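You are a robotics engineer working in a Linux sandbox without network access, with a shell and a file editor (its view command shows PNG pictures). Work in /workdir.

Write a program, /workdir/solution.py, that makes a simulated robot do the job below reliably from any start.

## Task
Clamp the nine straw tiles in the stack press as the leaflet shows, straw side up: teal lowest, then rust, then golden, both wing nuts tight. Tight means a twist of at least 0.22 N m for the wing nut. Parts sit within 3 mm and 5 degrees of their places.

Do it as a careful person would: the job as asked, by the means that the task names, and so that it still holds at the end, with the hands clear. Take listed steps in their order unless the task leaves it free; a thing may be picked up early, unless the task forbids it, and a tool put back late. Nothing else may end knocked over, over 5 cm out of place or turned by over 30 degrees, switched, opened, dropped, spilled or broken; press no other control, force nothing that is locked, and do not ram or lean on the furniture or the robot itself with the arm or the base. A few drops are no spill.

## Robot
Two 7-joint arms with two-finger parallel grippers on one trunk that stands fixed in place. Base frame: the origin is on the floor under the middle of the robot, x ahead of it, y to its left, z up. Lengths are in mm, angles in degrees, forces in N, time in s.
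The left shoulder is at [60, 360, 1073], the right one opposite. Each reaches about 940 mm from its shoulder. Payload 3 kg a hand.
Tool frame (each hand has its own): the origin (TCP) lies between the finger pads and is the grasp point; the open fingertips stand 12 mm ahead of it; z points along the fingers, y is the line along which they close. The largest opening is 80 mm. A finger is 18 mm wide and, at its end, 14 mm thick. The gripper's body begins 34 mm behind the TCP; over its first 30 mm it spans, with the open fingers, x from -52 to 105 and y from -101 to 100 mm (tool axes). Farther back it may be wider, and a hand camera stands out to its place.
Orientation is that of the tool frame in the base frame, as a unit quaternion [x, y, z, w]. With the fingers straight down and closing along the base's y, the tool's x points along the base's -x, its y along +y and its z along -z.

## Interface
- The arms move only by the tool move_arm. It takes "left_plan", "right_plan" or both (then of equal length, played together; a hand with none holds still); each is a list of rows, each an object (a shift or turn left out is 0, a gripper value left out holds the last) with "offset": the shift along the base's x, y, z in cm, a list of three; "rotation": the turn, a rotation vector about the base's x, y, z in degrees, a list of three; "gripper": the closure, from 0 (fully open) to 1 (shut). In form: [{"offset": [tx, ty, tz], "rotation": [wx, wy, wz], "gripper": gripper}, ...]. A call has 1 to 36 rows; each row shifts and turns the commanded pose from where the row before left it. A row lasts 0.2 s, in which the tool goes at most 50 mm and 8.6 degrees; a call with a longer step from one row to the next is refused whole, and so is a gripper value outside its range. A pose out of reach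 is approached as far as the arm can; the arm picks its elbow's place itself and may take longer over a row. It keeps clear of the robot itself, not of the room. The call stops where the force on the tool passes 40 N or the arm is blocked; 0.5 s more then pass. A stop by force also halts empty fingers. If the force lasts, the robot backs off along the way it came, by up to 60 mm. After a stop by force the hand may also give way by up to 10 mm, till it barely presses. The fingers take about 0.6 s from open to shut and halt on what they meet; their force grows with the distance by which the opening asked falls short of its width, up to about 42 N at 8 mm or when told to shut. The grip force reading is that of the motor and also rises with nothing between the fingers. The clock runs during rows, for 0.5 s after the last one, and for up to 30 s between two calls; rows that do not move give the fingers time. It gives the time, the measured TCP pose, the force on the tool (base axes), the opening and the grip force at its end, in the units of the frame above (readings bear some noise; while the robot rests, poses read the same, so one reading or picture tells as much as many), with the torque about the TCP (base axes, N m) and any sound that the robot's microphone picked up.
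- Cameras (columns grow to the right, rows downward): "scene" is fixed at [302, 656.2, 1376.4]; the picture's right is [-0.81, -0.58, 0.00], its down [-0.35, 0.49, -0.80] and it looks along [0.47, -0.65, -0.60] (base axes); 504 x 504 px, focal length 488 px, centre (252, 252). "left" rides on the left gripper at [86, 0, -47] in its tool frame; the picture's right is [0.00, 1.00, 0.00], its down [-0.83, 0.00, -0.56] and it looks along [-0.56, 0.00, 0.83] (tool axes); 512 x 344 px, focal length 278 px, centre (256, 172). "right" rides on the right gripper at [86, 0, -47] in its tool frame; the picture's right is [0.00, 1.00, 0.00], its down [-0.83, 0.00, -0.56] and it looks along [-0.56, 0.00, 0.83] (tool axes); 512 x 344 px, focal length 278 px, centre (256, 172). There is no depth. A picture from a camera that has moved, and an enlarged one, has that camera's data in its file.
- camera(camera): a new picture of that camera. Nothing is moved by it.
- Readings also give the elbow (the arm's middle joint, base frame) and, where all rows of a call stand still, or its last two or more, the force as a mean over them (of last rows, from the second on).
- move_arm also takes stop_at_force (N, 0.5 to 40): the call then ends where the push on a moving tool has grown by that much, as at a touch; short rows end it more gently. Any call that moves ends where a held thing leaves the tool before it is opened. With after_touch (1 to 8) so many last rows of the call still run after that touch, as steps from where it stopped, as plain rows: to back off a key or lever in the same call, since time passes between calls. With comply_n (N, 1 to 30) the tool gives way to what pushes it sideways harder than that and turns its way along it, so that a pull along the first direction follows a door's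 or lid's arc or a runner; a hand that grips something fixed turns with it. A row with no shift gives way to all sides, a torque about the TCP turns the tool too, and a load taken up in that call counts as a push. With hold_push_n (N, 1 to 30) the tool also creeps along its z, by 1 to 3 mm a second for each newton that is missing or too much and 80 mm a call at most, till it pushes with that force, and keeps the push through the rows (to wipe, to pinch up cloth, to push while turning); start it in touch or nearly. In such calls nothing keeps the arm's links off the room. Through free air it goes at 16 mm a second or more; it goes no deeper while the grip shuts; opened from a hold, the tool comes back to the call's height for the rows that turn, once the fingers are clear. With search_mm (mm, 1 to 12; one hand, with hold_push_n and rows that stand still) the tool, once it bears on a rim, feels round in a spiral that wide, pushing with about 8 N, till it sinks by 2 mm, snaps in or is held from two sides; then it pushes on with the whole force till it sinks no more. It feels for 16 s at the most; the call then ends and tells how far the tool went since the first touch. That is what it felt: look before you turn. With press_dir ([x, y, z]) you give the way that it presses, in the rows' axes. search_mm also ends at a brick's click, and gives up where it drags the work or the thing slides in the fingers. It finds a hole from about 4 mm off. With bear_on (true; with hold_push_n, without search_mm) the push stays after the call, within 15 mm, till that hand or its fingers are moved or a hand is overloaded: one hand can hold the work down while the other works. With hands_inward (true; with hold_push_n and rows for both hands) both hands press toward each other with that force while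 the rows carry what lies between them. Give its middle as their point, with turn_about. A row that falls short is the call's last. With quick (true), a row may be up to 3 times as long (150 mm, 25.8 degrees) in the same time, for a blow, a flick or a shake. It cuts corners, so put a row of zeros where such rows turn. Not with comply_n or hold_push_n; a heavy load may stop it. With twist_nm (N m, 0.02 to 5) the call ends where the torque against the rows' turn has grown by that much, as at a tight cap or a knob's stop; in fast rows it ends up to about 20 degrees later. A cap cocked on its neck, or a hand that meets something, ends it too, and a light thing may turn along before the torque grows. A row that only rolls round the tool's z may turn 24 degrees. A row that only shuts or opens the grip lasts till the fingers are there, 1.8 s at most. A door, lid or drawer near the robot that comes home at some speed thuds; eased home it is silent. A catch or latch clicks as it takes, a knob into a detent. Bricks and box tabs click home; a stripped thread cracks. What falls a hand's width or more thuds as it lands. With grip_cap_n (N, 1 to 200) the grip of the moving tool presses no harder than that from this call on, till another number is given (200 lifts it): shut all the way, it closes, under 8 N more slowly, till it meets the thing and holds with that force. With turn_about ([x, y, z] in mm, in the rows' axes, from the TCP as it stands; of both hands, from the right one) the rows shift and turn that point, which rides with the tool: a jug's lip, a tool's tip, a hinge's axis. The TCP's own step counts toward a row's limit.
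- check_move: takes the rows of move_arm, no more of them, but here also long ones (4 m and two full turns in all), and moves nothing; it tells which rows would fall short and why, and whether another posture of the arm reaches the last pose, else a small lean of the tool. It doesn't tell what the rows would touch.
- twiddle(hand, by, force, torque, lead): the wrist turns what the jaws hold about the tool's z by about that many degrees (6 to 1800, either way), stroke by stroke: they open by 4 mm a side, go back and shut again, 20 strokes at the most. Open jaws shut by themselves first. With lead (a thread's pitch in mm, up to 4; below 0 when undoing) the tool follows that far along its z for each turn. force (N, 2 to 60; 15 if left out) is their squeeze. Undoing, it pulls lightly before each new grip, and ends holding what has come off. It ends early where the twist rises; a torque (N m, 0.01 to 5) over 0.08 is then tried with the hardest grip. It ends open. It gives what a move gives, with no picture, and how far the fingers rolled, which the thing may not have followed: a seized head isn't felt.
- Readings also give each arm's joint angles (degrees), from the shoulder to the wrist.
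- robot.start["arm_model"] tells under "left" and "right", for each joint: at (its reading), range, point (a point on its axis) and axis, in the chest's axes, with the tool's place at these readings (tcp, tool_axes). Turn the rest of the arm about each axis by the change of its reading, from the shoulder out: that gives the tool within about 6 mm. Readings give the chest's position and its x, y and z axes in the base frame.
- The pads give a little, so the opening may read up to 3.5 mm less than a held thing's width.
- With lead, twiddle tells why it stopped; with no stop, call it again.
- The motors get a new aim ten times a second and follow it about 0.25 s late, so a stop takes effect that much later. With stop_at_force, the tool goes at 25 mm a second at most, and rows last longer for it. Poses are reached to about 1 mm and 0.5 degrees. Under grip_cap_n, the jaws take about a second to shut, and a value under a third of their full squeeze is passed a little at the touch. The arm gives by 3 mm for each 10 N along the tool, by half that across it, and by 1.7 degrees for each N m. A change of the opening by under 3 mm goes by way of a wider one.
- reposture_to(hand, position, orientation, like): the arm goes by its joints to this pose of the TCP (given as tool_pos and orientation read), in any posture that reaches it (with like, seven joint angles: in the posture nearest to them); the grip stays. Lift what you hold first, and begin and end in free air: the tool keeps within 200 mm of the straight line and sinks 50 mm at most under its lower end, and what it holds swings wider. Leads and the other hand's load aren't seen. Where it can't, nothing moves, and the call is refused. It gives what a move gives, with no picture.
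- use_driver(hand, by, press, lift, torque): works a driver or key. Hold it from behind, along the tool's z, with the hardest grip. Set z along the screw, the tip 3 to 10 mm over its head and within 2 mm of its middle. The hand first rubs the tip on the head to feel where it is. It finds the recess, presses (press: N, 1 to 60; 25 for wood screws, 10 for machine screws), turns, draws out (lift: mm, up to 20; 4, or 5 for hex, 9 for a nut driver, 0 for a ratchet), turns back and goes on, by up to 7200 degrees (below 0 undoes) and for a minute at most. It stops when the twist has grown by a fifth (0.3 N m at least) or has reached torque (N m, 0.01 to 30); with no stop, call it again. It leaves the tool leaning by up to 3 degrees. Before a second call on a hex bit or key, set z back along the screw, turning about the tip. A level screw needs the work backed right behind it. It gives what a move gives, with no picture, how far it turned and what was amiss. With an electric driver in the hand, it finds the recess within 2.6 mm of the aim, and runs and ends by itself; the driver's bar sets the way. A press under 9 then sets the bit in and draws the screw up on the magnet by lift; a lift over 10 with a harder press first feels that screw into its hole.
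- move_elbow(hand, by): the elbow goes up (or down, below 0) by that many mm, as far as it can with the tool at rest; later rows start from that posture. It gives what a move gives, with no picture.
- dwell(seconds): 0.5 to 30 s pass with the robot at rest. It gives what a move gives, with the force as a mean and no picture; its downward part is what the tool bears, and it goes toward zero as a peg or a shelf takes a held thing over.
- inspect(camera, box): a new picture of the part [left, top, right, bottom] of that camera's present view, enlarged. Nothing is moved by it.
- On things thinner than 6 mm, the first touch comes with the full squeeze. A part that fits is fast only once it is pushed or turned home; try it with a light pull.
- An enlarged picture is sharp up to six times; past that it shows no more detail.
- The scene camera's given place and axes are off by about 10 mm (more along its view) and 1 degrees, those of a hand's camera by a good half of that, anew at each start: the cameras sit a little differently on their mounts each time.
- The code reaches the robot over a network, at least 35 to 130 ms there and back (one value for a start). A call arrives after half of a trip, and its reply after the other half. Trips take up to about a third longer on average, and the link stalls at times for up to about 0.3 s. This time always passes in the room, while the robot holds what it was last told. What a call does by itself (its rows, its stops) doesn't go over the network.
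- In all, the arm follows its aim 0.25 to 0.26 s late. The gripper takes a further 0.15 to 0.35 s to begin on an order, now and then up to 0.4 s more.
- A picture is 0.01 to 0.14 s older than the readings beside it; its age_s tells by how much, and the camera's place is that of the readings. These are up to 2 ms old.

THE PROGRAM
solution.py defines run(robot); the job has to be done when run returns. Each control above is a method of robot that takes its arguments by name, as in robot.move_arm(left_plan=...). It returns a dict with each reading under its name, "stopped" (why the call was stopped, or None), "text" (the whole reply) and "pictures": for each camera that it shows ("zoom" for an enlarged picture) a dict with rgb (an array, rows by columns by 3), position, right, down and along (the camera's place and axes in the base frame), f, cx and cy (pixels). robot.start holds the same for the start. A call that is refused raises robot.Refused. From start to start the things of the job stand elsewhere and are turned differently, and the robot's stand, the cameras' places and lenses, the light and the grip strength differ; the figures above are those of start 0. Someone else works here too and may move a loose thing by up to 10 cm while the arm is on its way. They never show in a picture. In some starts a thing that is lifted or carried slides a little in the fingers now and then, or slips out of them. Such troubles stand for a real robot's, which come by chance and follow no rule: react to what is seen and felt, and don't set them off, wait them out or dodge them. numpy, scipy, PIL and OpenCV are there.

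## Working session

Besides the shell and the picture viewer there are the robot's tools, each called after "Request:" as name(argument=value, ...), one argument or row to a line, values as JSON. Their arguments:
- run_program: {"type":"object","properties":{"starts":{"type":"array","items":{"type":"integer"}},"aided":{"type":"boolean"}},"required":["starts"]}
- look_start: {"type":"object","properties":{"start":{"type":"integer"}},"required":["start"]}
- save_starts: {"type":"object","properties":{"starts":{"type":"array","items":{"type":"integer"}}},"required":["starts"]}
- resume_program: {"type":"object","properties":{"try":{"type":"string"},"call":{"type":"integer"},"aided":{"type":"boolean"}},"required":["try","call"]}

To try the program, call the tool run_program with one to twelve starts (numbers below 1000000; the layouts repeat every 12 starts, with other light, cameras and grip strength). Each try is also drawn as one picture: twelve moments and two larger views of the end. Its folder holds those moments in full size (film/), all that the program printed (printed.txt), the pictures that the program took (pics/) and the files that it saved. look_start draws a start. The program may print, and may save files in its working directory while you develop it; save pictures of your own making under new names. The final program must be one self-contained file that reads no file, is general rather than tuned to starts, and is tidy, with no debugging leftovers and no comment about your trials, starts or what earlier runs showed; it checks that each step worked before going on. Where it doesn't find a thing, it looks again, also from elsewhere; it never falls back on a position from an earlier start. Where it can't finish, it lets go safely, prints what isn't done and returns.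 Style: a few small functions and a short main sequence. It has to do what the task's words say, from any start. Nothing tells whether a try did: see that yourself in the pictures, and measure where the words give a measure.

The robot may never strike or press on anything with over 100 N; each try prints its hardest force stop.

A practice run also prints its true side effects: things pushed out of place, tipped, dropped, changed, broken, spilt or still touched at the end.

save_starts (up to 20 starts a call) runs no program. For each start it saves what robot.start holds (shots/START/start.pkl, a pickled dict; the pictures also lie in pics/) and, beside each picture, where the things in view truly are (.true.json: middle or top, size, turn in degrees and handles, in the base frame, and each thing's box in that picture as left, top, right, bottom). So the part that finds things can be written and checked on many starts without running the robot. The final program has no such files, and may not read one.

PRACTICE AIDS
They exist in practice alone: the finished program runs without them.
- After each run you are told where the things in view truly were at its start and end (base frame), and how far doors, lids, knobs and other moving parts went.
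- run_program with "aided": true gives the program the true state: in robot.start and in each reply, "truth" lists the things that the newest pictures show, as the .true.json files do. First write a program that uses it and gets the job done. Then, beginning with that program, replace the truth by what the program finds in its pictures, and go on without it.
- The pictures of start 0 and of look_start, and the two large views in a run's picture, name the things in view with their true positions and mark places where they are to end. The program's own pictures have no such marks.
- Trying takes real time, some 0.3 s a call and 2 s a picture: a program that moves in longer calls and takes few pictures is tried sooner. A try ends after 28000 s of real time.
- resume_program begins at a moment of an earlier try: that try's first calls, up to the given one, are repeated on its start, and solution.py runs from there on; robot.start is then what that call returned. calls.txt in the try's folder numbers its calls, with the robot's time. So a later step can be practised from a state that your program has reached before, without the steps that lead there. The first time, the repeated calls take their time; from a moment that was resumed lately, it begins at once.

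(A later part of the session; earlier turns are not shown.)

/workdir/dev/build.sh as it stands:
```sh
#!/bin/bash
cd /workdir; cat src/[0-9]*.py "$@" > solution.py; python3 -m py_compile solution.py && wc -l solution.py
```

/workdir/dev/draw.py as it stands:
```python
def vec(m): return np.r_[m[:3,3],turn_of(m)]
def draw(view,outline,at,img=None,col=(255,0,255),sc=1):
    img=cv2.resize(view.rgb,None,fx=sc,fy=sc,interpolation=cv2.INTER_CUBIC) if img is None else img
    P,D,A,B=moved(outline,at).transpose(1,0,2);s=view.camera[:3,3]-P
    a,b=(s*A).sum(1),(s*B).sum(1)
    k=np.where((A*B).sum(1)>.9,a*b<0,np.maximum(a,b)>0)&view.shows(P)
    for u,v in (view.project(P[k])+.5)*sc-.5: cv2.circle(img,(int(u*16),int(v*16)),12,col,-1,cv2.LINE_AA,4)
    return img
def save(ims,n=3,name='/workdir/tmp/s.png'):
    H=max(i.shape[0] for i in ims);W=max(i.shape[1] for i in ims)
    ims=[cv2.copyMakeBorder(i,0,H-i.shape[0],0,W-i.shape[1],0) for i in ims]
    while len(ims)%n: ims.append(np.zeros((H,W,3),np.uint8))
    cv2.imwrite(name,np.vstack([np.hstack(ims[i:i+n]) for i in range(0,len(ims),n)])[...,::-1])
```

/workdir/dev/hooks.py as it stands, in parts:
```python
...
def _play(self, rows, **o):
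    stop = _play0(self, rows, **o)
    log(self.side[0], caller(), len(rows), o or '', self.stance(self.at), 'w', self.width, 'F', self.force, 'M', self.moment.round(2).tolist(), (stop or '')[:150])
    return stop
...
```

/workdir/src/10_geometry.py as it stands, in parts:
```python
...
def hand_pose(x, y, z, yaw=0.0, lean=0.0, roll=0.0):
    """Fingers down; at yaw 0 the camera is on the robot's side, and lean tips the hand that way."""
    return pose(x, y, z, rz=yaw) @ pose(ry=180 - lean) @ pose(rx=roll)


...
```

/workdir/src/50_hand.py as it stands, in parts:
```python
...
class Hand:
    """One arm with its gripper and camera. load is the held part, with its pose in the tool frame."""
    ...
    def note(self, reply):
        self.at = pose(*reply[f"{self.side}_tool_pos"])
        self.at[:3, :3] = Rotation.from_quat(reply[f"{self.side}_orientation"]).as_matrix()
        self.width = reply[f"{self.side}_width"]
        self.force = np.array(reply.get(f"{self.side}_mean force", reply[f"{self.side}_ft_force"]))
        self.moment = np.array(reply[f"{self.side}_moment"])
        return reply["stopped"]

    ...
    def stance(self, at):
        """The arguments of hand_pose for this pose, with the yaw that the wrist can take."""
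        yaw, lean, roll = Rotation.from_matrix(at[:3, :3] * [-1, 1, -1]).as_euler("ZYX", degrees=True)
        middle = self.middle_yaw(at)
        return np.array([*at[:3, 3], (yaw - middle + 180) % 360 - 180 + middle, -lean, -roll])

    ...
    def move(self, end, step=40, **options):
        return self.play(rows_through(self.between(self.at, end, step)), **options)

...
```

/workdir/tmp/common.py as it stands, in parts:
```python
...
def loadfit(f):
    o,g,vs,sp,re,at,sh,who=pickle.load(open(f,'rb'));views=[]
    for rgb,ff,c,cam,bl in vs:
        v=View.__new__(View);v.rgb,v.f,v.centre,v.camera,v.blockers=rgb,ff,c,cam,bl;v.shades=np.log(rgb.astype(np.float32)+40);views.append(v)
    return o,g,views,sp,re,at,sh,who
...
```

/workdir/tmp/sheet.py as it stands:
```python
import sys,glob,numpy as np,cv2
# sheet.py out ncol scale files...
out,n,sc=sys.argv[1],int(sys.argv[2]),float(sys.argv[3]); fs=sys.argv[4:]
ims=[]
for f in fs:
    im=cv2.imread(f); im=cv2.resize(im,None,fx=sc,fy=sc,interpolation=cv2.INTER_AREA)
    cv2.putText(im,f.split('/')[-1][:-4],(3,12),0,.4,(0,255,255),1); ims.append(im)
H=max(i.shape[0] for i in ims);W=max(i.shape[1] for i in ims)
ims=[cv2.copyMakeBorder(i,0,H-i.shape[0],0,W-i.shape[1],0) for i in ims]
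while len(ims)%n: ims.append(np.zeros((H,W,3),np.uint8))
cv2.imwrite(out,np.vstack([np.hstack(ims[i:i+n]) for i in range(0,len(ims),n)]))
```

```bash
cd /workdir && grep -n -E "^[0-9]+ (17[5-9]|18[0-9]|19[0-3])\." runs/011_start9/calls.txt | tr '\n' ';'; grep -A16 "relay teal tile \[ 905" runs/011_start9/dev.txt | cut -c1-220; ls runs/011_start9/film runs/011_start9/pics | tr '\n' ' ' | cut -c1-900
```

```text
78:78 175.0 s move_arm;79:79 176.6 s move_arm;80:80 177.8 s move_arm;81:81 179.4 s move_arm;82:82 181.2 s move_arm;83:83 184.8 s move_arm;84:84 186.6 s move_arm;85:85 188.1 s move_arm;86:86 189.9 s move_arm;87:87 193.1 s move_arm;88:88 193.3 s camera; 160.4 relay teal tile [ 905.6 -323.2  758.    26.6   25.    -0. ] [ 720. -390.]
 166.8 r set_width. 4  [777.5  -2.7 821.3  83.1   5.    0.2] w 58.0 F [-0.   0.1  0.1] M [-0.04, 0.01, 0.0] 
 171.1 r take.go 18  [ 905.1 -322.4  802.8   26.5   25.2   -0.1] w 58.0 F [ 0.1 -0.2 -0.4] M [-0.04, 0.01, 0.01] 
 171.1   fit 11 look_closely.refit change [-0.01, 0.11, 0.23, -0.01, -0.0, 0.55] share 0.85 at [ 910.  -320.8  740.    -0.    -0.    27.2]
 172.5 r take.settle 3  [ 906.  -324.3  772.7   27.    25.2   -0.1] w 58.0 F [ 0.3 -0.2 -0.6] M [-0.04, 0.0, 0.03] 
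 173.8 r take.settle 3  [ 905.7 -322.2  771.6   27.    25.2   -0.1] w 58.0 F [0.1 0.1 0.1] M [-0.02, 0.02, 0.01] 
 175.0 r take.settle 3  [ 904.7 -323.4  772.7   27.    25.1   -0.2] w 58.0 F [-0.1  0.2 -0. ] M [-0.01, 0.0, 0.02] 
 176.6 r take.move 5 {'stop_at_force': 5} [ 906.8 -323.   757.6   27.7   25.     0.3] w 58.0 F [-0.2  0.  -0.3] M [-0.02, -0.02, 0.02] 
 177.8 r take.settle 3  [ 905.  -322.9  758.8   27.7   25.     0.3] w 58.0 F [-0.2 -0.3  0. ] M [0.01, 0.0, -0.03] 
 179.4 r set_width. 4  [ 904.9 -322.9  758.7   27.7   25.     0.3] w 47.1 F [-0.  -0.1  0.2] M [0.02, -0.01, -0.03] 
 181.2 r take.move 6  [ 904.5 -322.9  804.    27.7   25.     0.3] w 47.1 F [-0.1 -0.  -0. ] M [0.0, 0.02, 0.02] 
 184.8 r set_down.go 16  [ 738.4 -379.6  811.6   77.9   24.9    0.4] w 0.0 F [-1.  -0.6 -0.1] M [0.03, 0.01, -0.02] stopped in row 11 (right hand): the arm was blocked (forearm on something outside); the commanded pose i
 184.8 TROUBLE the right hand did not get where it should (stopped in row 11 (right hand): the arm was blocked (forearm on something outside); the commanded pose is now the measured one) [array([ 738.4, -379.6,  811.6])]
 186.6 r set_width. 4  [ 738.6 -379.2  811.8   77.9   24.9    0.4] w 39.8 F [-0.2  0.1  0.1] M [-0.01, -0.01, 0.04] 
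 188.1 r recover.move 4  [ 738.4 -379.2  857.    77.9   24.9    0.4] w 39.8 F [0.1 0.2 0.3] M [-0.01, 0.02, 0.01] 
 189.9 r set_width. 4  [ 738.4 -379.2  856.9   77.9   24.9    0.4] w 80.0 F [0.2 0.1 0.1] M [0.02, -0.05, -0.02] 
 193.1 r survey.go 13  [ 590.7 -279.9 1079.7   -0.     0.1   -0.2] w 80.0 F [-0.5 -0.1  0.5] M [0.0, -0.01, -0.03] 
runs/011_start9/film: 00_0s.png 01_33s.png 02_59s.png 03_106s.png 04_139s.png 05_177s.png 06_215s.png 07_270s.png 08_335s.png 09_413s.png 10_514s.png 11_632s.png  runs/011_start9/pics: 000_left.json 000_left.png 000_right.json 000_right.png 000_scene.json 000_scene.png 005_left.json 005_left.png 007_left.json 007_left.png 009_left.json 009_left.png 012_left.json 012_left.png 015_left.json 015_left.png 018_left.json 018_left.png 022_left.json 022_left.png 028_right.json 028_right.png 030_right.json 030_right.png 033_right.json 033_right.png 035_right.json 035_right.png 038_right.json 038_right.png 041_right.json 041_right.png 045_right.json 045_right.png 049_right.json 049_right.png 059_right.json 059_right.png 070_right.json 070_right.png 074_right.json 074_right.png 083_right.json 083_right.png 090_right.json 090_right.png 094_right.json 094_right.png 109_right.json 109_right.png 113_ri
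```

```bash
cd /workdir && python3 - <<'E'
p='dev/hooks.py';s=open(p).read()
s=s.replace("""'M', self.moment.round(2).tolist(), (stop or '')[:150])""","""'M', self.moment.round(2).tolist(), 'q', np.int32(self.reply[self.side+'_joint angles']), 'el', np.int32(self.reply[self.side+'_elbow']), (stop or '')[:150])""")
open(p,'w').write(s)
E
cat > dev/x.py <<'E'

def run(robot):
    r = robot.start
    print(r['text'][:900])
    robot.camera(camera='scene'); robot.camera(camera='right')
E
dev/build.sh dev/hooks.py dev/x.py
```

```text
968 solution.py
```

Request:
resume_program(
  try="011_start9",
  call=83,
)

```text
start 9: the program ran to its end; ended at 186 s after 2 calls; force stops 0; side effects: stack teal3 is still touched; picture: runs/012_start9/film.png
truly, at the start (base frame, mm): iron press base middle [776.0, -17.0, 795.0], turned -97.0 degrees; teal straw tile middle [762.0, -311.0, 745.0], turned -93.0 degrees; teal straw tile middle [611.0, -186.0, 745.0], turned -70.0 degrees; teal straw tile middle [909.0, -321.0, 745.0], turned -63.0 degrees; beaded caul middle [674.0, 269.0, 747.0], turned -91.0 degrees; rust straw tile middle [617.0, -406.0, 745.0], turned -125.0 degrees; rust straw tile middle [732.0, -215.0, 745.0], turned -115.0 degrees; rust straw tile middle [834.0, -321.0, 745.0], turned -90.0 degrees; beaded caul middle [752.0, 320.0, 747.0], turned -90.0 degrees; golden straw tile middle [890.0, -186.0, 745.0], turned -118.0 degrees; golden straw tile middle [677.0, -311.0, 745.0], turned -90.0 degrees; golden straw tile middle [798.0, -428.0, 745.0], turned -59.0 degrees; dark pressure bar middle [856.0, 325.0, 749.0], turned -102.0 degrees; thick washer middle [601.0, 42.0, 744.0], turned -58.0 degrees; thick washer middle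 [657.0, 81.0, 744.0], turned -116.0 degrees; wing nut middle [649.0, -28.0, 751.0], turned -110.0 degrees
truly, at the end (base frame, mm): iron press base middle [776.0, -17.0, 795.0], turned -97.0 degrees; teal straw tile middle [776.0, -18.0, 767.0], turned -7.0 degrees; teal straw tile middle [784.0, 42.0, 767.0], turned -7.0 degrees; teal straw tile middle [744.0, -380.0, 793.0], turned -14.0 degrees; beaded caul middle [674.0, 269.0, 747.0], turned -91.0 degrees; rust straw tile middle [617.0, -406.0, 745.0], turned -125.0 degrees; rust straw tile middle [732.0, -215.0, 745.0], turned -115.0 degrees; rust straw tile middle [834.0, -321.0, 745.0], turned -90.0 degrees; beaded caul middle [752.0, 320.0, 747.0], turned -90.0 degrees; golden straw tile middle [890.0, -186.0, 745.0], turned -118.0 degrees; golden straw tile middle [677.0, -311.0, 745.0], turned -90.0 degrees; golden straw tile middle [798.0, -428.0, 745.0], turned -59.0 degrees; dark pressure bar middle [856.0, 325.0, 749.0], turned -102.0 degrees; thick washer middle [601.0, 42.0, 744.0], turned -58.0 degrees; thick washer middle [657.0, 81.0, 744.0], turned -116.0 degrees; wing nut middle [649.0, -28.0, 751.0], turned -110.0 degrees
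clock: 185.6
left_tool_pos: [399.4, 359.1, 960.2]
left_orientation: [0.001, 1.0, -0.001, 0.001]
left_ft_force: [-0.9, -0.3, 0.0]
left_moment: [0.03, 0.0, 0.0]
left_width: 80.1
left_finger_force: 0.0
left_joint angles: [-1.0, -27.3, 1.2, 164.3, 1.0, 42.9, -0.7]
left_elbow: [-9.6, 356.9, 1391.4]
right_tool_pos: [742.1, -384.8, 810.3]
right_orientation: [-0.605, 0.767, 0.132, 0.17]
right_ft_force: [0.3, -0.6, -0.6]
right_moment: [0.0, 0.01, 0.04]
right_width: 46.9
right_finger_force: 25.9
right_joint angles: [-45.7, 56.3, 45.4, 97.1, -18.5, 38.9, -78.0]
right_elbow: [307.4, -531.8, 1200.9]
right joints allow a turn about the tool's z of: [230.0, -150.0]
the right forearm leant on something, up to 45 N
chest position: [0.1, -0.2, 1073.1]
chest axes: [[1.0, 0.0, 0.0], [0.0, 1.0, 0.0002], [0.0, -0.0002, 1.0]]
stops so far: 1
stopped in row 11 (right hand): the arm was blocked (forearm on somet
```

```bash
cd /workdir && ls runs/012_start9/pics runs/012_start9/film | tr '\n' ' '; python3 tmp/sheet.py tmp/s.png 2 1.0 $(ls runs/012_start9/pics/*scene.png | tail -1) $(ls runs/012_start9/film/*.png | tail -1)
```

```text
runs/012_start9/film: 00_0s.png 01_10s.png 02_32s.png 03_47s.png 04_59s.png 05_94s.png 06_105s.png 07_121s.png 08_139s.png 09_157s.png 10_177s.png 11_186s.png  runs/012_start9/pics: 105_scene.json 105_scene.png 106_right.json 106_right.png 
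```

View /workdir/runs/012_start9/film.png

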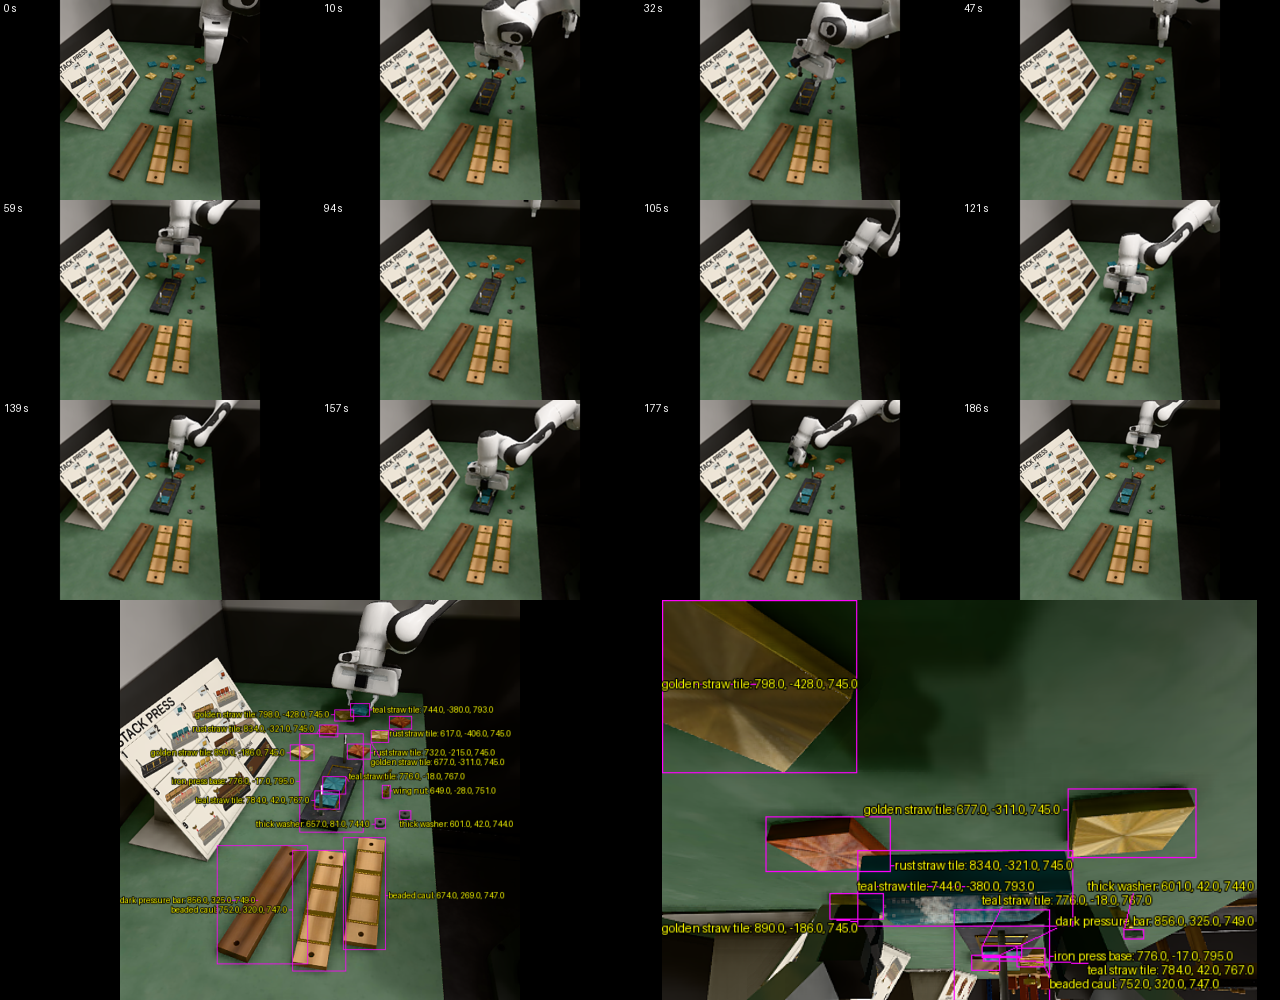

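```bash
cd /workdir && python3 tmp/sheet.py tmp/s.png 2 1.3 $(ls runs/012_start9/pics/*scene.png | tail -1) shots/3/pics/000_scene.png
```

```text
(no output)
```

View /workdir/tmp/s.png

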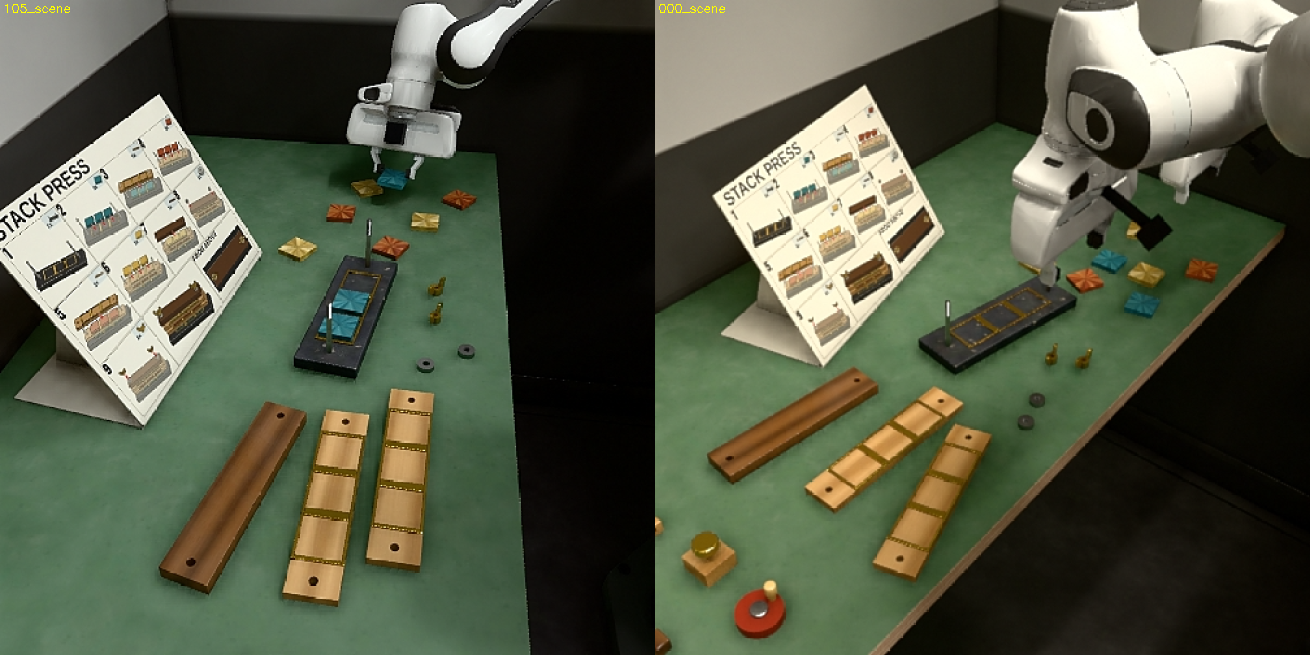

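```bash
cd /workdir && python3 - <<'E'
import json,numpy as np,glob
def bp(f,pts,z=740):
    c=json.load(open(f));c=c.get('camera',c)
    for u,v in pts:
        d=np.array(c['along'])+np.array(c['right'])*(u-c['cx'])/c['f']+np.array(c['down'])*(v-c['cy'])/c['f']
        p=np.array(c['position']);print((p+d*(z-p[2])/d[2]).round())
bp('runs/012_start9/pics/105_scene.json',np.array([(192,135),(495,153),(530,650)])/1.3)
bp('shots/3/pics/000_scene.json',(np.array([(998,122),(1284,224),(880,650)])-[655,0])/1.3)
E
python3 - <<'E'
import pickle,numpy as np
for i in range(12):
    s=pickle.load(open(f'/workdir/shots/{i}/start.pkl','rb'));print(s['chest position'],s['arm_model']['right']['point'][0],s['right_elbow'],end=' | ')
E
```

```text
[1213. -721.  740.]
[ 488. -716.  740.]
[516. 460. 740.]
[1265. -613.  740.]
[ 577. -608.  740.]
[555. 509. 740.]
[-0.1, 0.1, 1073.0] [60.0, -360.0, 0.0] [67.8, -353.1, 1399.9] | [-0.0, -0.1, 1073.1] [60.0, -360.0, 0.0] [123.0, -359.0, 1395.5] | [0.0, -0.0, 1073.0] [60.0, -360.0, 0.0] [149.2, -357.9, 1388.1] | [0.1, 0.0, 1072.8] [60.0, -360.0, 0.0] [158.0, -341.1, 1386.3] | [0.1, -0.1, 1073.0] [60.0, -360.0, 0.0] [119.1, -346.7, 1394.7] | [-0.0, -0.1, 1073.1] [60.0, -360.0, 0.0] [117.1, -359.8, 1395.7] | [0.0, 0.1, 1073.1] [60.0, -360.0, 0.0] [82.8, -352.1, 1399.2] | [-0.1, 0.1, 1073.0] [60.0, -360.0, 0.0] [33.4, -353.6, 1400.1] | [-0.1, 0.1, 1073.0] [60.0, -360.0, 0.0] [142.7, -347.2, 1388.6] | [0.1, 0.0, 1073.1] [60.0, -360.0, 0.0] [114.8, -359.0, 1396.3] | [0.0, -0.0, 1073.0] [60.0, -360.0, 0.0] [162.6, -343.1, 1384.0] | [-0.0, -0.0, 1073.0] [60.0, -360.0, 0.0] [76.7, -346.6, 1400.7] | 
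```

```bash
cd /workdir && cat > dev/x.py <<'E'

def run(robot):
    h = Hand(robot, 'left')
    def show(tag): print(tag, h.stance(h.at), np.int32(h.reply['left_joint angles']), np.int32(h.reply['left_elbow']))
    for st in [(740, 380, 880, 0, 0), (905, 323, 880, -27, 25), (740, 380, 880, -78, 25), None, 'up', (740, 380, 890, -78, 25), (740, 380, 880, 0, 0), (740, 380, 880, -78, 25),(740, 380, 880, -78, 0), (740, 380, 880, -78, -25), (740, 380, 880, -170, 0), (740, 380, 880, 90, 0), (740, 380, 880, 90, -25), (740, 380, 880, 90, 25), (780, 0, 900, -60, 0), (780, -100, 900, 60, 0), (780, -100, 900, -180, 0), (400, 360, 960, 0, 0)]:
        if st is None: h.note(robot.dwell(seconds=5))
        elif st == 'up': h.note(robot.move_elbow(hand='left', by=150)); print(h.reply['text'][-200:])
        else: h.move(hand_pose(*st))
        show(st if not isinstance(st, tuple) else '')
E
dev/build.sh dev/hooks.py dev/x.py
```

```text
972 solution.py
```

Request:
run_program(
  starts=[9],
)

```text
start 9: the program ran to its end; ended at 51 s after 18 calls; force stops 0; side effects: none; picture: runs/013_start9/film.png
truly, at the start (base frame, mm): iron press base middle [776.0, -17.0, 795.0], turned -97.0 degrees; teal straw tile middle [762.0, -311.0, 745.0], turned -93.0 degrees; teal straw tile middle [611.0, -186.0, 745.0], turned -70.0 degrees; teal straw tile middle [909.0, -321.0, 745.0], turned -63.0 degrees; beaded caul middle [674.0, 269.0, 747.0], turned -91.0 degrees; rust straw tile middle [617.0, -406.0, 745.0], turned -125.0 degrees; rust straw tile middle [732.0, -215.0, 745.0], turned -115.0 degrees; rust straw tile middle [834.0, -321.0, 745.0], turned -90.0 degrees; beaded caul middle [752.0, 320.0, 747.0], turned -90.0 degrees; golden straw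 tile middle [890.0, -186.0, 745.0], turned -118.0 degrees; golden straw tile middle [677.0, -311.0, 745.0], turned -90.0 degrees; golden straw tile middle [798.0, -428.0, 745.0], turned -59.0 degrees; dark pressure bar middle [856.0, 325.0, 749.0], turned -102.0 degrees; thick washer middle [601.0, 42.0, 744.0], turned -58.0 degrees; thick washer middle [657.0, 81.0, 744.0], turned -116.0 degrees; wing nut middle [649.0, -28.0, 751.0], turned -110.0 degrees
truly, at the end (base frame, mm): iron press base middle [776.0, -17.0, 795.0], turned -97.0 degrees; teal straw tile middle [762.0, -311.0, 745.0], turned -93.0 degrees; teal straw tile middle [611.0, -186.0, 745.0], turned -70.0 degrees; teal straw tile middle [909.0, -321.0, 745.0], turned -63.0 degrees; beaded caul middle [674.0, 269.0, 747.0], turned -91.0 degrees; rust straw tile middle [617.0, -406.0, 745.0], turned -125.0 degrees; rust straw tile middle [732.0, -215.0, 745.0], turned -115.0 degrees; rust straw tile middle [834.0, -321.0, 745.0], turned -90.0 degrees; beaded caul middle [752.0, 320.0, 747.0], turned -90.0 degrees; golden straw tile middle [890.0, -186.0, 745.0], turned -118.0 degrees; golden straw tile middle [677.0, -311.0, 745.0], turned -90.0 degrees; golden straw tile middle [798.0, -428.0, 745.0], turned -59.0 degrees; dark pressure bar middle [856.0, 325.0, 749.0], turned -102.0 degrees; thick washer middle [601.0, 42.0, 744.0], turned -58.0 degrees; thick washer middle [657.0, 81.0, 744.0], turned -116.0 degrees; wing nut middle [649.0, -28.0, 751.0], turned -110.0 degrees
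 [739.6 381.  880.4  -0.1  -0.   -0. ] [ 0 35 -3 96  2 48 -3] [ 309  358 1283]
 [906.  322.2 879.3 -27.   24.9   0.1] [ -5  60  10  60   4  37 -31] [ 375  373 1160]
 [739.1 380.8 880.7 -77.6  25.4   0.1] [-35  40  33  99   6  43 -91] [ 296  473 1268]
None [739.1 380.7 880.6 -77.6  25.4   0.1] [-35  40  33  99   6  43 -91] [ 297  470 1266]
.1
right_joint angles: [0.7, -4.7, -0.1, 121.3, 0.0, 63.3, 0.6]
right_elbow: [116.6, -359.6, 1393.2]
chest position: [-0.0, 0.0, 1073.1]
chest axes: [[1.0, 0.0, 0.0], [0.0, 1.0, 0.0], [0.0, 0.0, 1.0]]
up [739.9 379.9 880.3 -77.7  25.1   0.1] [-30  38  27  98  11  44 -94] [ 301  454 1274]
 [740.  379.8 889.5 -78.2  25.   -0.1] [-30  38  27  98  11  45 -94] [ 298  455 1276]
 [740.  380.5 879.8  -0.1  -0.   -0.1] [ 1 35 -3 96  2 48 -3] [ 309  357 1281]
 [740.2 380.5 880.4 -77.9  25.    0.1] [-30  39  28  98  10  44 -94] [ 298  456 1271]
 [740.3 380.5 879.8 -77.7  -0.1  -0.1] [-13  36  13  96 -10  48 -73] [ 309  397 1277]
 [739.8 379.8 880.1 -78.2 -24.8   0.1] [  1  39   2  88 -29  61 -58] [ 325  349 1265]
 [ 738.8  380.   879.4 -170.2   -0.    -0. ] [ -26   39   29   95  -23   50 -158] [ 307  442 1272]
 [739.4 379.8 880.1  90.4  -0.2  -0. ] [ 13  36 -17  96  13  49  80] [ 309  325 1279]
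 [739.6 380.2 880.9  89.9 -25.1   0.3] [-2 38 -5 92 34 57 62] [ 317  378 1271]
 [740.8 379.9 879.5  89.9  25.   -0.2] [ 28  41 -30  94  -7  50  99] [ 311  271 1261]
 [780.2   1.1 899.  -59.9  -0.2  -0. ] [ 21  69  14  33 -13  78 -30] [ 355  220 1109]
 [779.5  -5.5 900.2 -51.4   0.1  -0. ] [ 23  72  11  28 -10  79 -22] [ 352  214 1092]
 [776.9  -9.7 899.4 -59.1   0.1  -0.1] [ 23  71  11  28 -11  79 -29] [ 351  212 1095]
 [400.6 359.  959.5   0.1  -0.1  -0.1] [ -2 -26   3 163   2  42  -1] [  -8  352 1393]
```

```bash
cd /workdir && f(){ grep -m1 -B$3 -A$4 "$2" runs/011_start$1/dev.txt | cut -c1-175 | sed 's/  */ /g'; echo; }; f 0 "short caul 14" 7 12; f 1 "short caul 51" 5 9; f 6 "short pressure bar 33" 5 5
```

```text
 366.8 l set_width. 4 [738.1 378.2 752.2 -97. -0.2 0.1] w 55.4 F [-0.2 -0. 0.3] M [-0.32, 0.0, -0.06] 
 368.6 l take.move 6 [737.1 378.2 796.3 -97. -0.2 0.1] w 55.4 F [-0.2 0.1 -1.4] M [0.07, 0.01, 0.0] 
 373.1 l put.go 19 [779.3 52.7 875.5 -92.3 0.2 -0.2] w 55.4 F [-0. 0.1 -1.2] M [0.06, -0.02, 0.02] 
 373.1 fit 33 check_load. change [-0.34, -0.19, 0.92, 0.04, -0.83, -0.0] share 0.99 at [776.8 -7.3 863.1 -0.6 -0.9 -92.3]
 373.1 slide 3.0 [-0.3 -0.2 0.9 0. -0.8 -0. ]
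 374.5 l put.settle 3 [778.7 53.4 864.9 -92.3 -0.4 0.3] w 55.4 F [ 0.4 -0.2 -1.2] M [0.1, 0.02, 0.0] 
 379.4 l lower.move 27 {'stop_at_force': 6} [778.7 54.3 819.8 -92.4 -1.1 0.1] w 55.4 F [ 0.2 -0.2 -0.1] M [0.11, -0.02, 0.08] stopped in row 21 (left hand): the force on t
 379.4 short caul 14.1 [ 0.2 -0.2 -0.1]
 382.3 l put.go 11 [777.3 52.7 874.8 -92.6 -1.1 0.1] w 55.4 F [ 0.2 -0.1 -1.3] M [0.06, 0.02, -0.01] 
 382.3 fit 34 check_load. change [0.89, -0.14, 5.7, 0.02, -5.09, -0.0] share 0.93 at [774.2 -7.9 866.8 -4. -3.7 -92.5]
 382.3 slide 8.0 [ 0.9 -0.1 5.7 0. -5.1 -0. ]
 383.6 l put.settle 3 [778.4 52.8 864.4 -92. -5.6 -0.1] w 55.4 F [ 0.2 0.4 -1.8] M [0.08, -0.03, 0.02] 
 389.6 l lower.move 27 {'stop_at_force': 6} [779.5 52.9 806.5 -92.4 -5.8 0.1] w 55.4 F [-0.5 0.6 1. ] M [-0.04, -0.03, -0.01] 
 389.6 short caul 1.2 [-0.5 0.6 1. ]
 391.2 l set_width. 4 [779.1 52.6 804.9 -92.4 -5.8 0.1] w 65.9 F [-0.4 -0. 0.5] M [0.0, -0.04, -0.01] 
 393.0 l release.move 6 [778. 51.8 848.9 -92.4 -5.8 0.1] w 65.9 F [-0.2 0.1 0.1] M [0.01, -0.01, 0.0] 
 393.0 fit 35 add.refit change [0.66, 0.76, 0.27, -0.1, 0.04, -0.24] share 0.91 at [776.4 -7.4 792.5 -0.1 0.1 -92.6]
 393.0 placed caul [ 0.7 0.8 0.3 -0.1 0. -0.2] 0.91
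 393.0 STEP 66 60
 393.0 carry golden tile right 13 [ 746. -226.6 758.3 62.8 25. 0. ] [778. 48.2 822.4 87.6 25. -0. ]

 269.1 fit 18 check_load. change [0.68, -0.0, 1.11, 0.05, -1.1, 0.17] share 0.94 at [773.4 -1.7 862.8 -0.6 -1.2 -82.5]
 269.1 slide 1.5 [ 0.7 -0. 1.1 0. -1.1 0.2]
 270.5 l put.settle 3 [766.4 57. 865.8 -83.2 -0.9 0.4] w 56.1 F [ 0.1 0.1 -1.4] M [0.07, -0.01, -0.01] 
 271.7 l put.settle 3 [765.3 56.9 865.2 -83.2 -0.9 0.4] w 56.1 F [-0.2 0.1 -1.4] M [0.06, -0.01, 0.0] 
 275.4 l lower.move 36 {'stop_at_force': 6} [766.1 58. 835.5 -83.4 -0.7 0.3] w 56.1 F [ 0. -1.1 0.3] M [-0.03, 0.01, -0.03] stopped in row 15 (left hand): the force on 
 275.4 short caul 51.0 [ 0. -1.1 0.3]
 278.0 l put.go 10 [764.8 58.4 875.4 -82.8 -1.5 -0.1] w 56.1 F [ 0. 0.3 -1.6] M [0.09, -0.01, 0.01] 
 279.2 l put.go 3 [766.1 56.7 875.5 -82.8 -1.5 -0.1] w 56.1 F [ 0.4 0. -1. ] M [0.05, 0.01, 0.0] 
 280.4 l put.go 3 [765.2 56.8 875.3 -83.4 -1. -0.1] w 56.1 F [-0.3 0. -1.2] M [0.06, 0.02, -0.01] 
 280.4 fit 19 check_load. change [-0.15, 0.01, 0.29, 0.02, 0.0, -0.03] share 0.96 at [772.1 -2.4 861.6 0.1 -0.2 -83.2]
 280.4 slide 0.5 [-0.2 0. 0.3 0. 0. -0. ]
 281.8 l put.settle 3 [765.5 56.8 865. -83.4 -1. -0.1] w 56.1 F [ 0. 0.1 -1.5] M [0.06, 0.02, 0.01] 
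 289.6 l lower.move 36 {'stop_at_force': 6} [766.1 56.4 784.5 -83.4 -0.5 0.1] w 56.1 F [-0.3 0.3 2.1] M [-0.29, -0.09, -0.06] 
 289.6 short caul 0.3 [-0.3 0.3 2.1]
 291.4 l set_width. 4 [766.2 56.7 783.4 -83.4 -0.9 0.8] w 65.8 F [ 0.1 -0.1 0.7] M [-0.02, 0.0, 0.0] 

 624.3 fit 52 check_load. change [-0.02, -0.27, 0.17, 0.05, 0.11, 0.19] share 1.00 at [772.2 -29.6 862. -0.2 0.1 -78.4]
 624.3 slide 2.9 [-0. -0.3 0.2 0.1 0.1 0.2]
 625.6 l put.settle 3 [761.1 29.2 864.4 -78.6 0.2 0.3] w 55.9 F [-0.1 -0.1 -2. ] M [0.1, 0.04, -0.01] 
 626.8 l put.settle 3 [761.7 30. 864.9 -78.6 0.2 0.3] w 55.9 F [-0.3 0.1 -1.7] M [0.11, 0.02, 0.01] 
 628.2 l lower.move 18 {'stop_at_force': 6} [761.9 30.3 861.8 -78.6 0.2 0.1] w 55.9 F [-0.5 -0.2 -1.6] M [-0.02, -0.01, 0.02] stopped in row 5 (left hand): the force on t
 628.2 short pressure bar 33.9 [-0.5 -0.2 -1.6]
 630.6 l put.go 9 [760.1 29.6 874.8 -78.6 0.1 0.1] w 55.9 F [-0.2 0.1 -1.8] M [0.11, 0.01, 0.01] 
 630.6 fit 53 check_load. change [0.04, -0.04, 0.41, 0.03, -0.09, -0.06] share 1.00 at [771.8 -29.7 861.5 -0. -0. -78.4]
 630.6 slide 0.8 [ 0. -0. 0.4 0. -0.1 -0.1]
 632.0 l put.settle 3 [760.6 30.4 864.5 -78.6 0.1 0.1] w 55.9 F [ 0.2 0.5 -2.1] M [0.1, 0.02, 0.01] 
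 633.1 l put.settle 3 [761.6 29.6 864.9 -78.6 0.1 0.1] w 55.9 F [-0.1 0.2 -1.6] M [0.08, 0.05, 0.01] 
```

```bash
cd /workdir && for i in 0 1 2 3 4 5 6 7 8 9 10 11; do echo -n "$i: "; grep -E "^ *[0-9.]+ slide" runs/011_start$i/dev.txt | awk '{printf "%s ",$3}'; echo; done; grep -A26 -m1 "slide 6.1" runs/011_start10/dev.txt | cut -c1-150 | sed 's/  */ /g'; grep -B3 -m1 "slide 6.1" runs/011_start10/dev.txt | cut -c1-150 | sed 's/  */ /g'; grep -h -B1 "slide 5.2" runs/011_start7/dev.txt | cut -c1-60;  grep -h -B1 "slide 7.2" runs/011_start9/dev.txt | cut -c1-60
```

```text
0: 3.1 2.4 2.0 2.7 4.3 1.9 2.9 3.0 8.0 
1: 3.6 1.5 1.2 1.5 0.5 1.5 2.8 
2: 2.6 1.0 2.5 2.3 3.7 3.6 
3: 3.6 2.0 3.0 
4: 1.8 2.5 0.6 1.3 
5: 2.5 1.0 0.8 2.7 0.6 
6: 3.1 0.7 1.0 8.4 10.4 1.1 2.8 2.0 2.2 0.5 3.9 1.2 1.6 2.9 0.8 1.6 2.7 2.4 1.9 1.7 1.1 
7: 2.5 1.6 1.1 4.4 2.6 5.2 1.3 2.4 
8: 3.2 3.7 3.1 6.9 3.3 1.7 2.4 3.5 1.0 5.8 1.7 
9: 7.2 0.4 1.3 2.9 
10: 6.1 0.7 0.8 
11: 3.1 5.5 2.5 4.5 7.0 3.4 1.5 1.4 2.5 
 117.6 slide 6.1 [ 2.4 0.8 1.2 -0.1 -3.7 -0. ]
 117.6 fit 5 measure.refit change [-0.47, -0.1, -3.17, 0.01, -0.0, -0.11] share 0.96 at [770.1 14.2 737.9 0. 0. 93. ]
 119.3 l put.settle 4 [766.1 83.5 781.1 -86.9 -13.6 0. ] w 47.4 F [ 0.3 0.2 -0.3] M [-0.01, 0.04, 0.0] 
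 124.3 l bear_down. 22 {'hold_push_n': 4, 'press_dir': [0, 0, -1]} [765.4 82.9 778.5 -87.2 -13.5 -0. ] w 47.4 F [-0.4 -0.6 3.7] M [-0.05, -0.1, -0.
 129.3 l bear_down. 22 {'hold_push_n': 4, 'press_dir': [0, 0, -1]} [765.1 83. 778.5 -87.2 -13.5 -0. ] w 47.4 F [-0.3 -0.6 4. ] M [0.0, 0.3, 0.0] 
 129.3 short teal tile 2.7 [-0.3 -0.6 4. ]
 131.4 l put.go 7 [766. 84.3 820.3 -86.7 -13.9 0. ] w 47.4 F [-0.2 0.3 0.1] M [-0.03, 0.02, -0.01] 
 131.4 fit 6 check_load. change [-0.15, -0.05, 0.63, -0.0, -0.54, 0.01] share 0.98 at [767.2 75.3 805. -0.3 -0.2 -86.7]
 131.4 slide 0.7 [-0.2 -0.1 0.6 -0. -0.5 0. ]
 131.4 fit 7 measure.refit change [-0.24, -0.09, -0.19, 0.01, -0.0, 0.0] share 0.96 at [770.2 14. 737.7 0. 0. 93. ]
 132.9 l put.settle 3 [766. 82.1 780.3 -87.2 -13.8 -0.2] w 47.4 F [-0. -0.3 -0.7] M [-0.03, 0.0, 0.04] 
 134.1 l put.settle 3 [765.2 82.9 780.4 -87.2 -13.8 -0.2] w 47.4 F [-0.1 0.5 -0.5] M [-0.01, 0.04, -0.04] 
 135.4 l put.settle 3 [765.9 83.4 780.1 -87.2 -13.8 -0.2] w 47.4 F [0. 0.1 0. ] M [0.01, -0.02, -0.02] 
 140.4 l bear_down. 22 {'hold_push_n': 4, 'press_dir': [0, 0, -1]} [765.9 82.9 778.8 -87.2 -13.6 -0. ] w 47.4 F [-0.2 -0.8 2.6] M [-0.04, 0.04, 0.0
 145.5 l bear_down. 22 {'hold_push_n': 4, 'press_dir': [0, 0, -1]} [765.9 82.7 778.8 -87.2 -13.6 -0. ] w 47.4 F [-0.4 -0.8 3.2] M [-0.07, 0.08, 0.0
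 145.5 short teal tile 3.2 [-0.4 -0.8 3.2]
 147.5 l put.go 7 [766. 83.5 820. -87.2 -13.7 -0.1] w 47.4 F [-0.3 -0.1 0.1] M [0.01, 0.02, 0.05] 
 147.5 fit 8 check_load. change [-0.63, 0.13, 1.02, -0.02, -0.67, 0.03] share 0.98 at [767.3 74.9 805.1 -0.5 -0.5 -87.2]
 147.5 slide 0.8 [-0.6 0.1 1. -0. -0.7 0. ]
 147.5 fit 9 measure.refit change [0.2, 0.09, -0.02, 0.01, -0.0, -0.08] share 0.96 at [770.1 14.2 737.6 0. 0. 92.9]
 149.1 l put.settle 3 [766.3 83.3 779.7 -87.2 -13.7 -0.1] w 47.4 F [ 0.3 -0.1 -0.5] M [0.01, -0.01, 0.01] 
 150.3 l put.settle 3 [766. 83.2 780.8 -87.2 -13.7 -0.1] w 47.4 F [-0. 0.2 0. ] M [-0.01, 0.02, -0.02] 
 155.3 l bear_down. 22 {'hold_push_n': 4, 'press_dir': [0, 0, -1]} [765.3 82.5 778.6 -87.2 -13.7 0.1] w 47.4 F [ 0. -1.1 3.3] M [-0.05, 0.04, 0.0
 160.4 l bear_down. 22 {'hold_push_n': 4, 'press_dir': [0, 0, -1]} [765.2 83.5 778.7 -87. -13.7 0. ] w 47.4 F [ 0.1 -1.1 3.3] M [-0.01, 0.09, 0.1
 160.4 short teal tile 3.1 [ 0.1 -1.1 3.3]
 160.4 TROUBLE the teal tile does not go down [array([765.2, 83.5, 778.7])]
 166.9 l set_down.go 37 [ 709.1 -193.6 868.3 -224.2 -13.7 -0.1] w 47.4 F [ 0.4 -0.1 0. ] M [-0.01, -0.01, -0.02] 
 112.5 l take.move 6 [ 674.2 -165.7 798.6 -183.8 -10.1 -0. ] w 47.4 F [-0.1 0.2 -0.1] M [-0.02, 0.03, 0.0] 
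 117.6 l put.go 22 [765.9 82.5 824.1 -87. -9.8 -0.2] w 47.4 F [ 0.1 0.3 -0.4] M [0.0, 0.01, -0.02] 
 117.6 fit 4 check_load. change [2.35, 0.76, 1.21, -0.08, -3.69, -0.01] share 1.00 at [767.2 72.3 808.8 -2.9 -3.2 -87. ]
 117.6 slide 6.1 [ 2.4 0.8 1.2 -0.1 -3.7 -0. ]
 362.6   fit 24 check_load. change [0.9, -0.47, 1.97, 0.01, 
 362.6 slide 5.2 [ 0.9 -0.5  2.   0.  -4.3  0.1]
 109.9   fit 4 check_load. change [0.36, -0.41, 2.38, 0.13, 
 109.9 slide 7.2 [ 0.4 -0.4  2.4  0.1 -3.2 -0.1]
```

```bash
cd /workdir && cat > tmp/f1.py <<'E'
exec(open('/workdir/tmp/common.py').read())
ims=[]
for f in sys.argv[1:]:
    s,n=f.split(':');o,g,vs,sp,re,at,sh,who=loadfit(f'runs/011_start{s}/fit{int(n):03d}.pkl')
    v=vs[0];v.rgb=np.uint8(255*(v.rgb/255)**.7)
    im=draw(v,o,g,sc=2,col=(0,255,0));im=draw(v,o,at,im,sc=2);ims.append(im[200:688,200:824])
save(ims,2)
E
python3 tmp/f1.py 10:4 7:24 9:4 0:4
```

```text
(no output)
```

View /workdir/tmp/s.png

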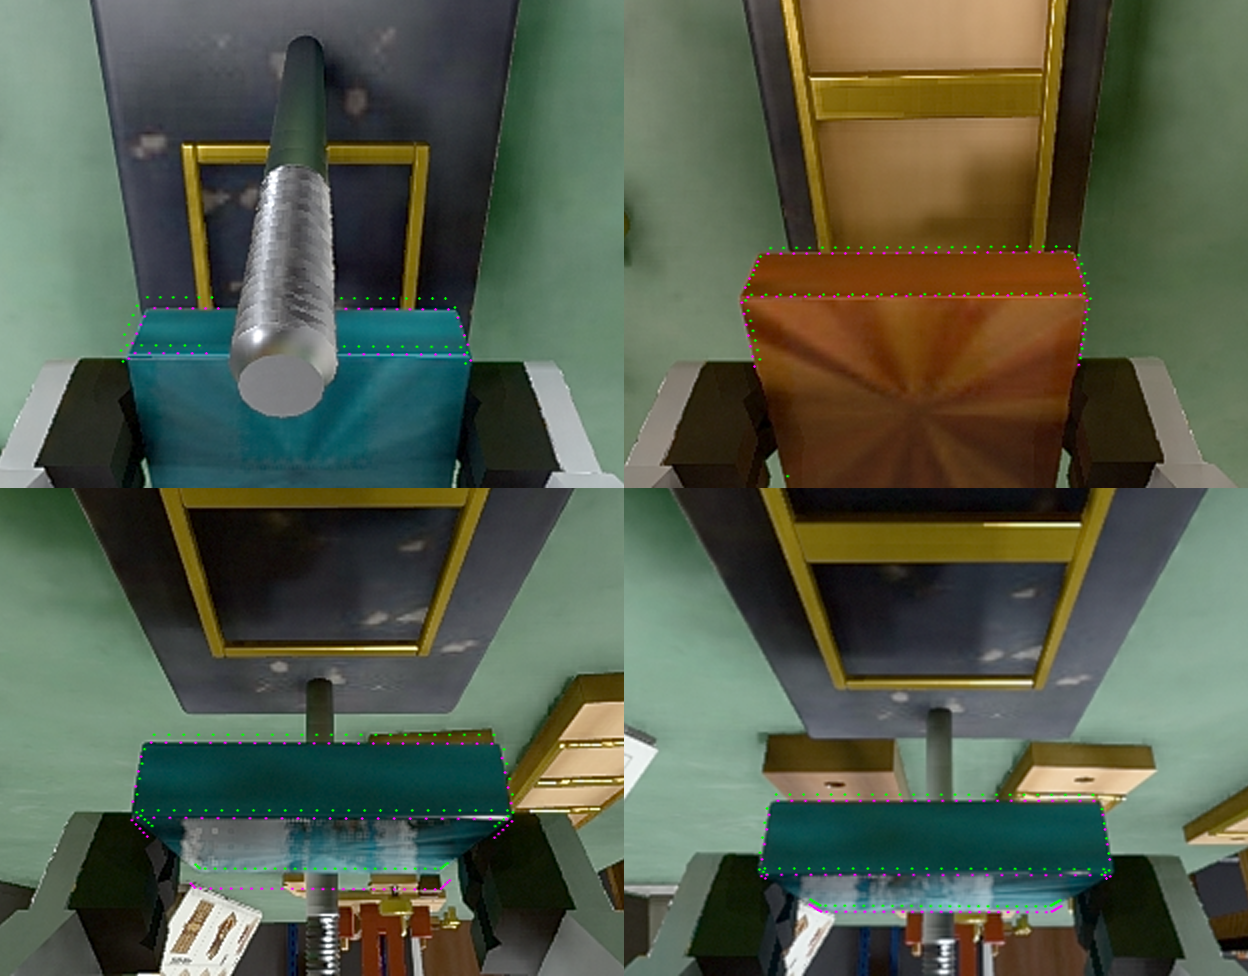

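```bash
cd /workdir && for s in 0 1 2 6 8; do grep -h -B1 -E "placed rust tile \[ ?(-2|-1\.[4-9]|2|0.6|-0.1 -2)" runs/011_start$s/dev.txt | grep fit | awk -v s=$s '{printf "%s:%s ",s,$3}'; done; sed -i 's/im\[200:688,200:824\]/im[100:588,200:824]/' tmp/f1.py; python3 tmp/f1.py $(for s in 0 1 2 6; do grep -h -B1 -E "placed rust tile \[ ?(-2|2| 2|0.6|-0.1 -2)" runs/011_start$s/dev.txt | grep fit | head -1| awk -v s=$s '{printf "%s:%s ",s,$3}'; done)
```

```text
0:22 1:24 1:28 2:27 6:23 6:27 8:24 8:28 
```

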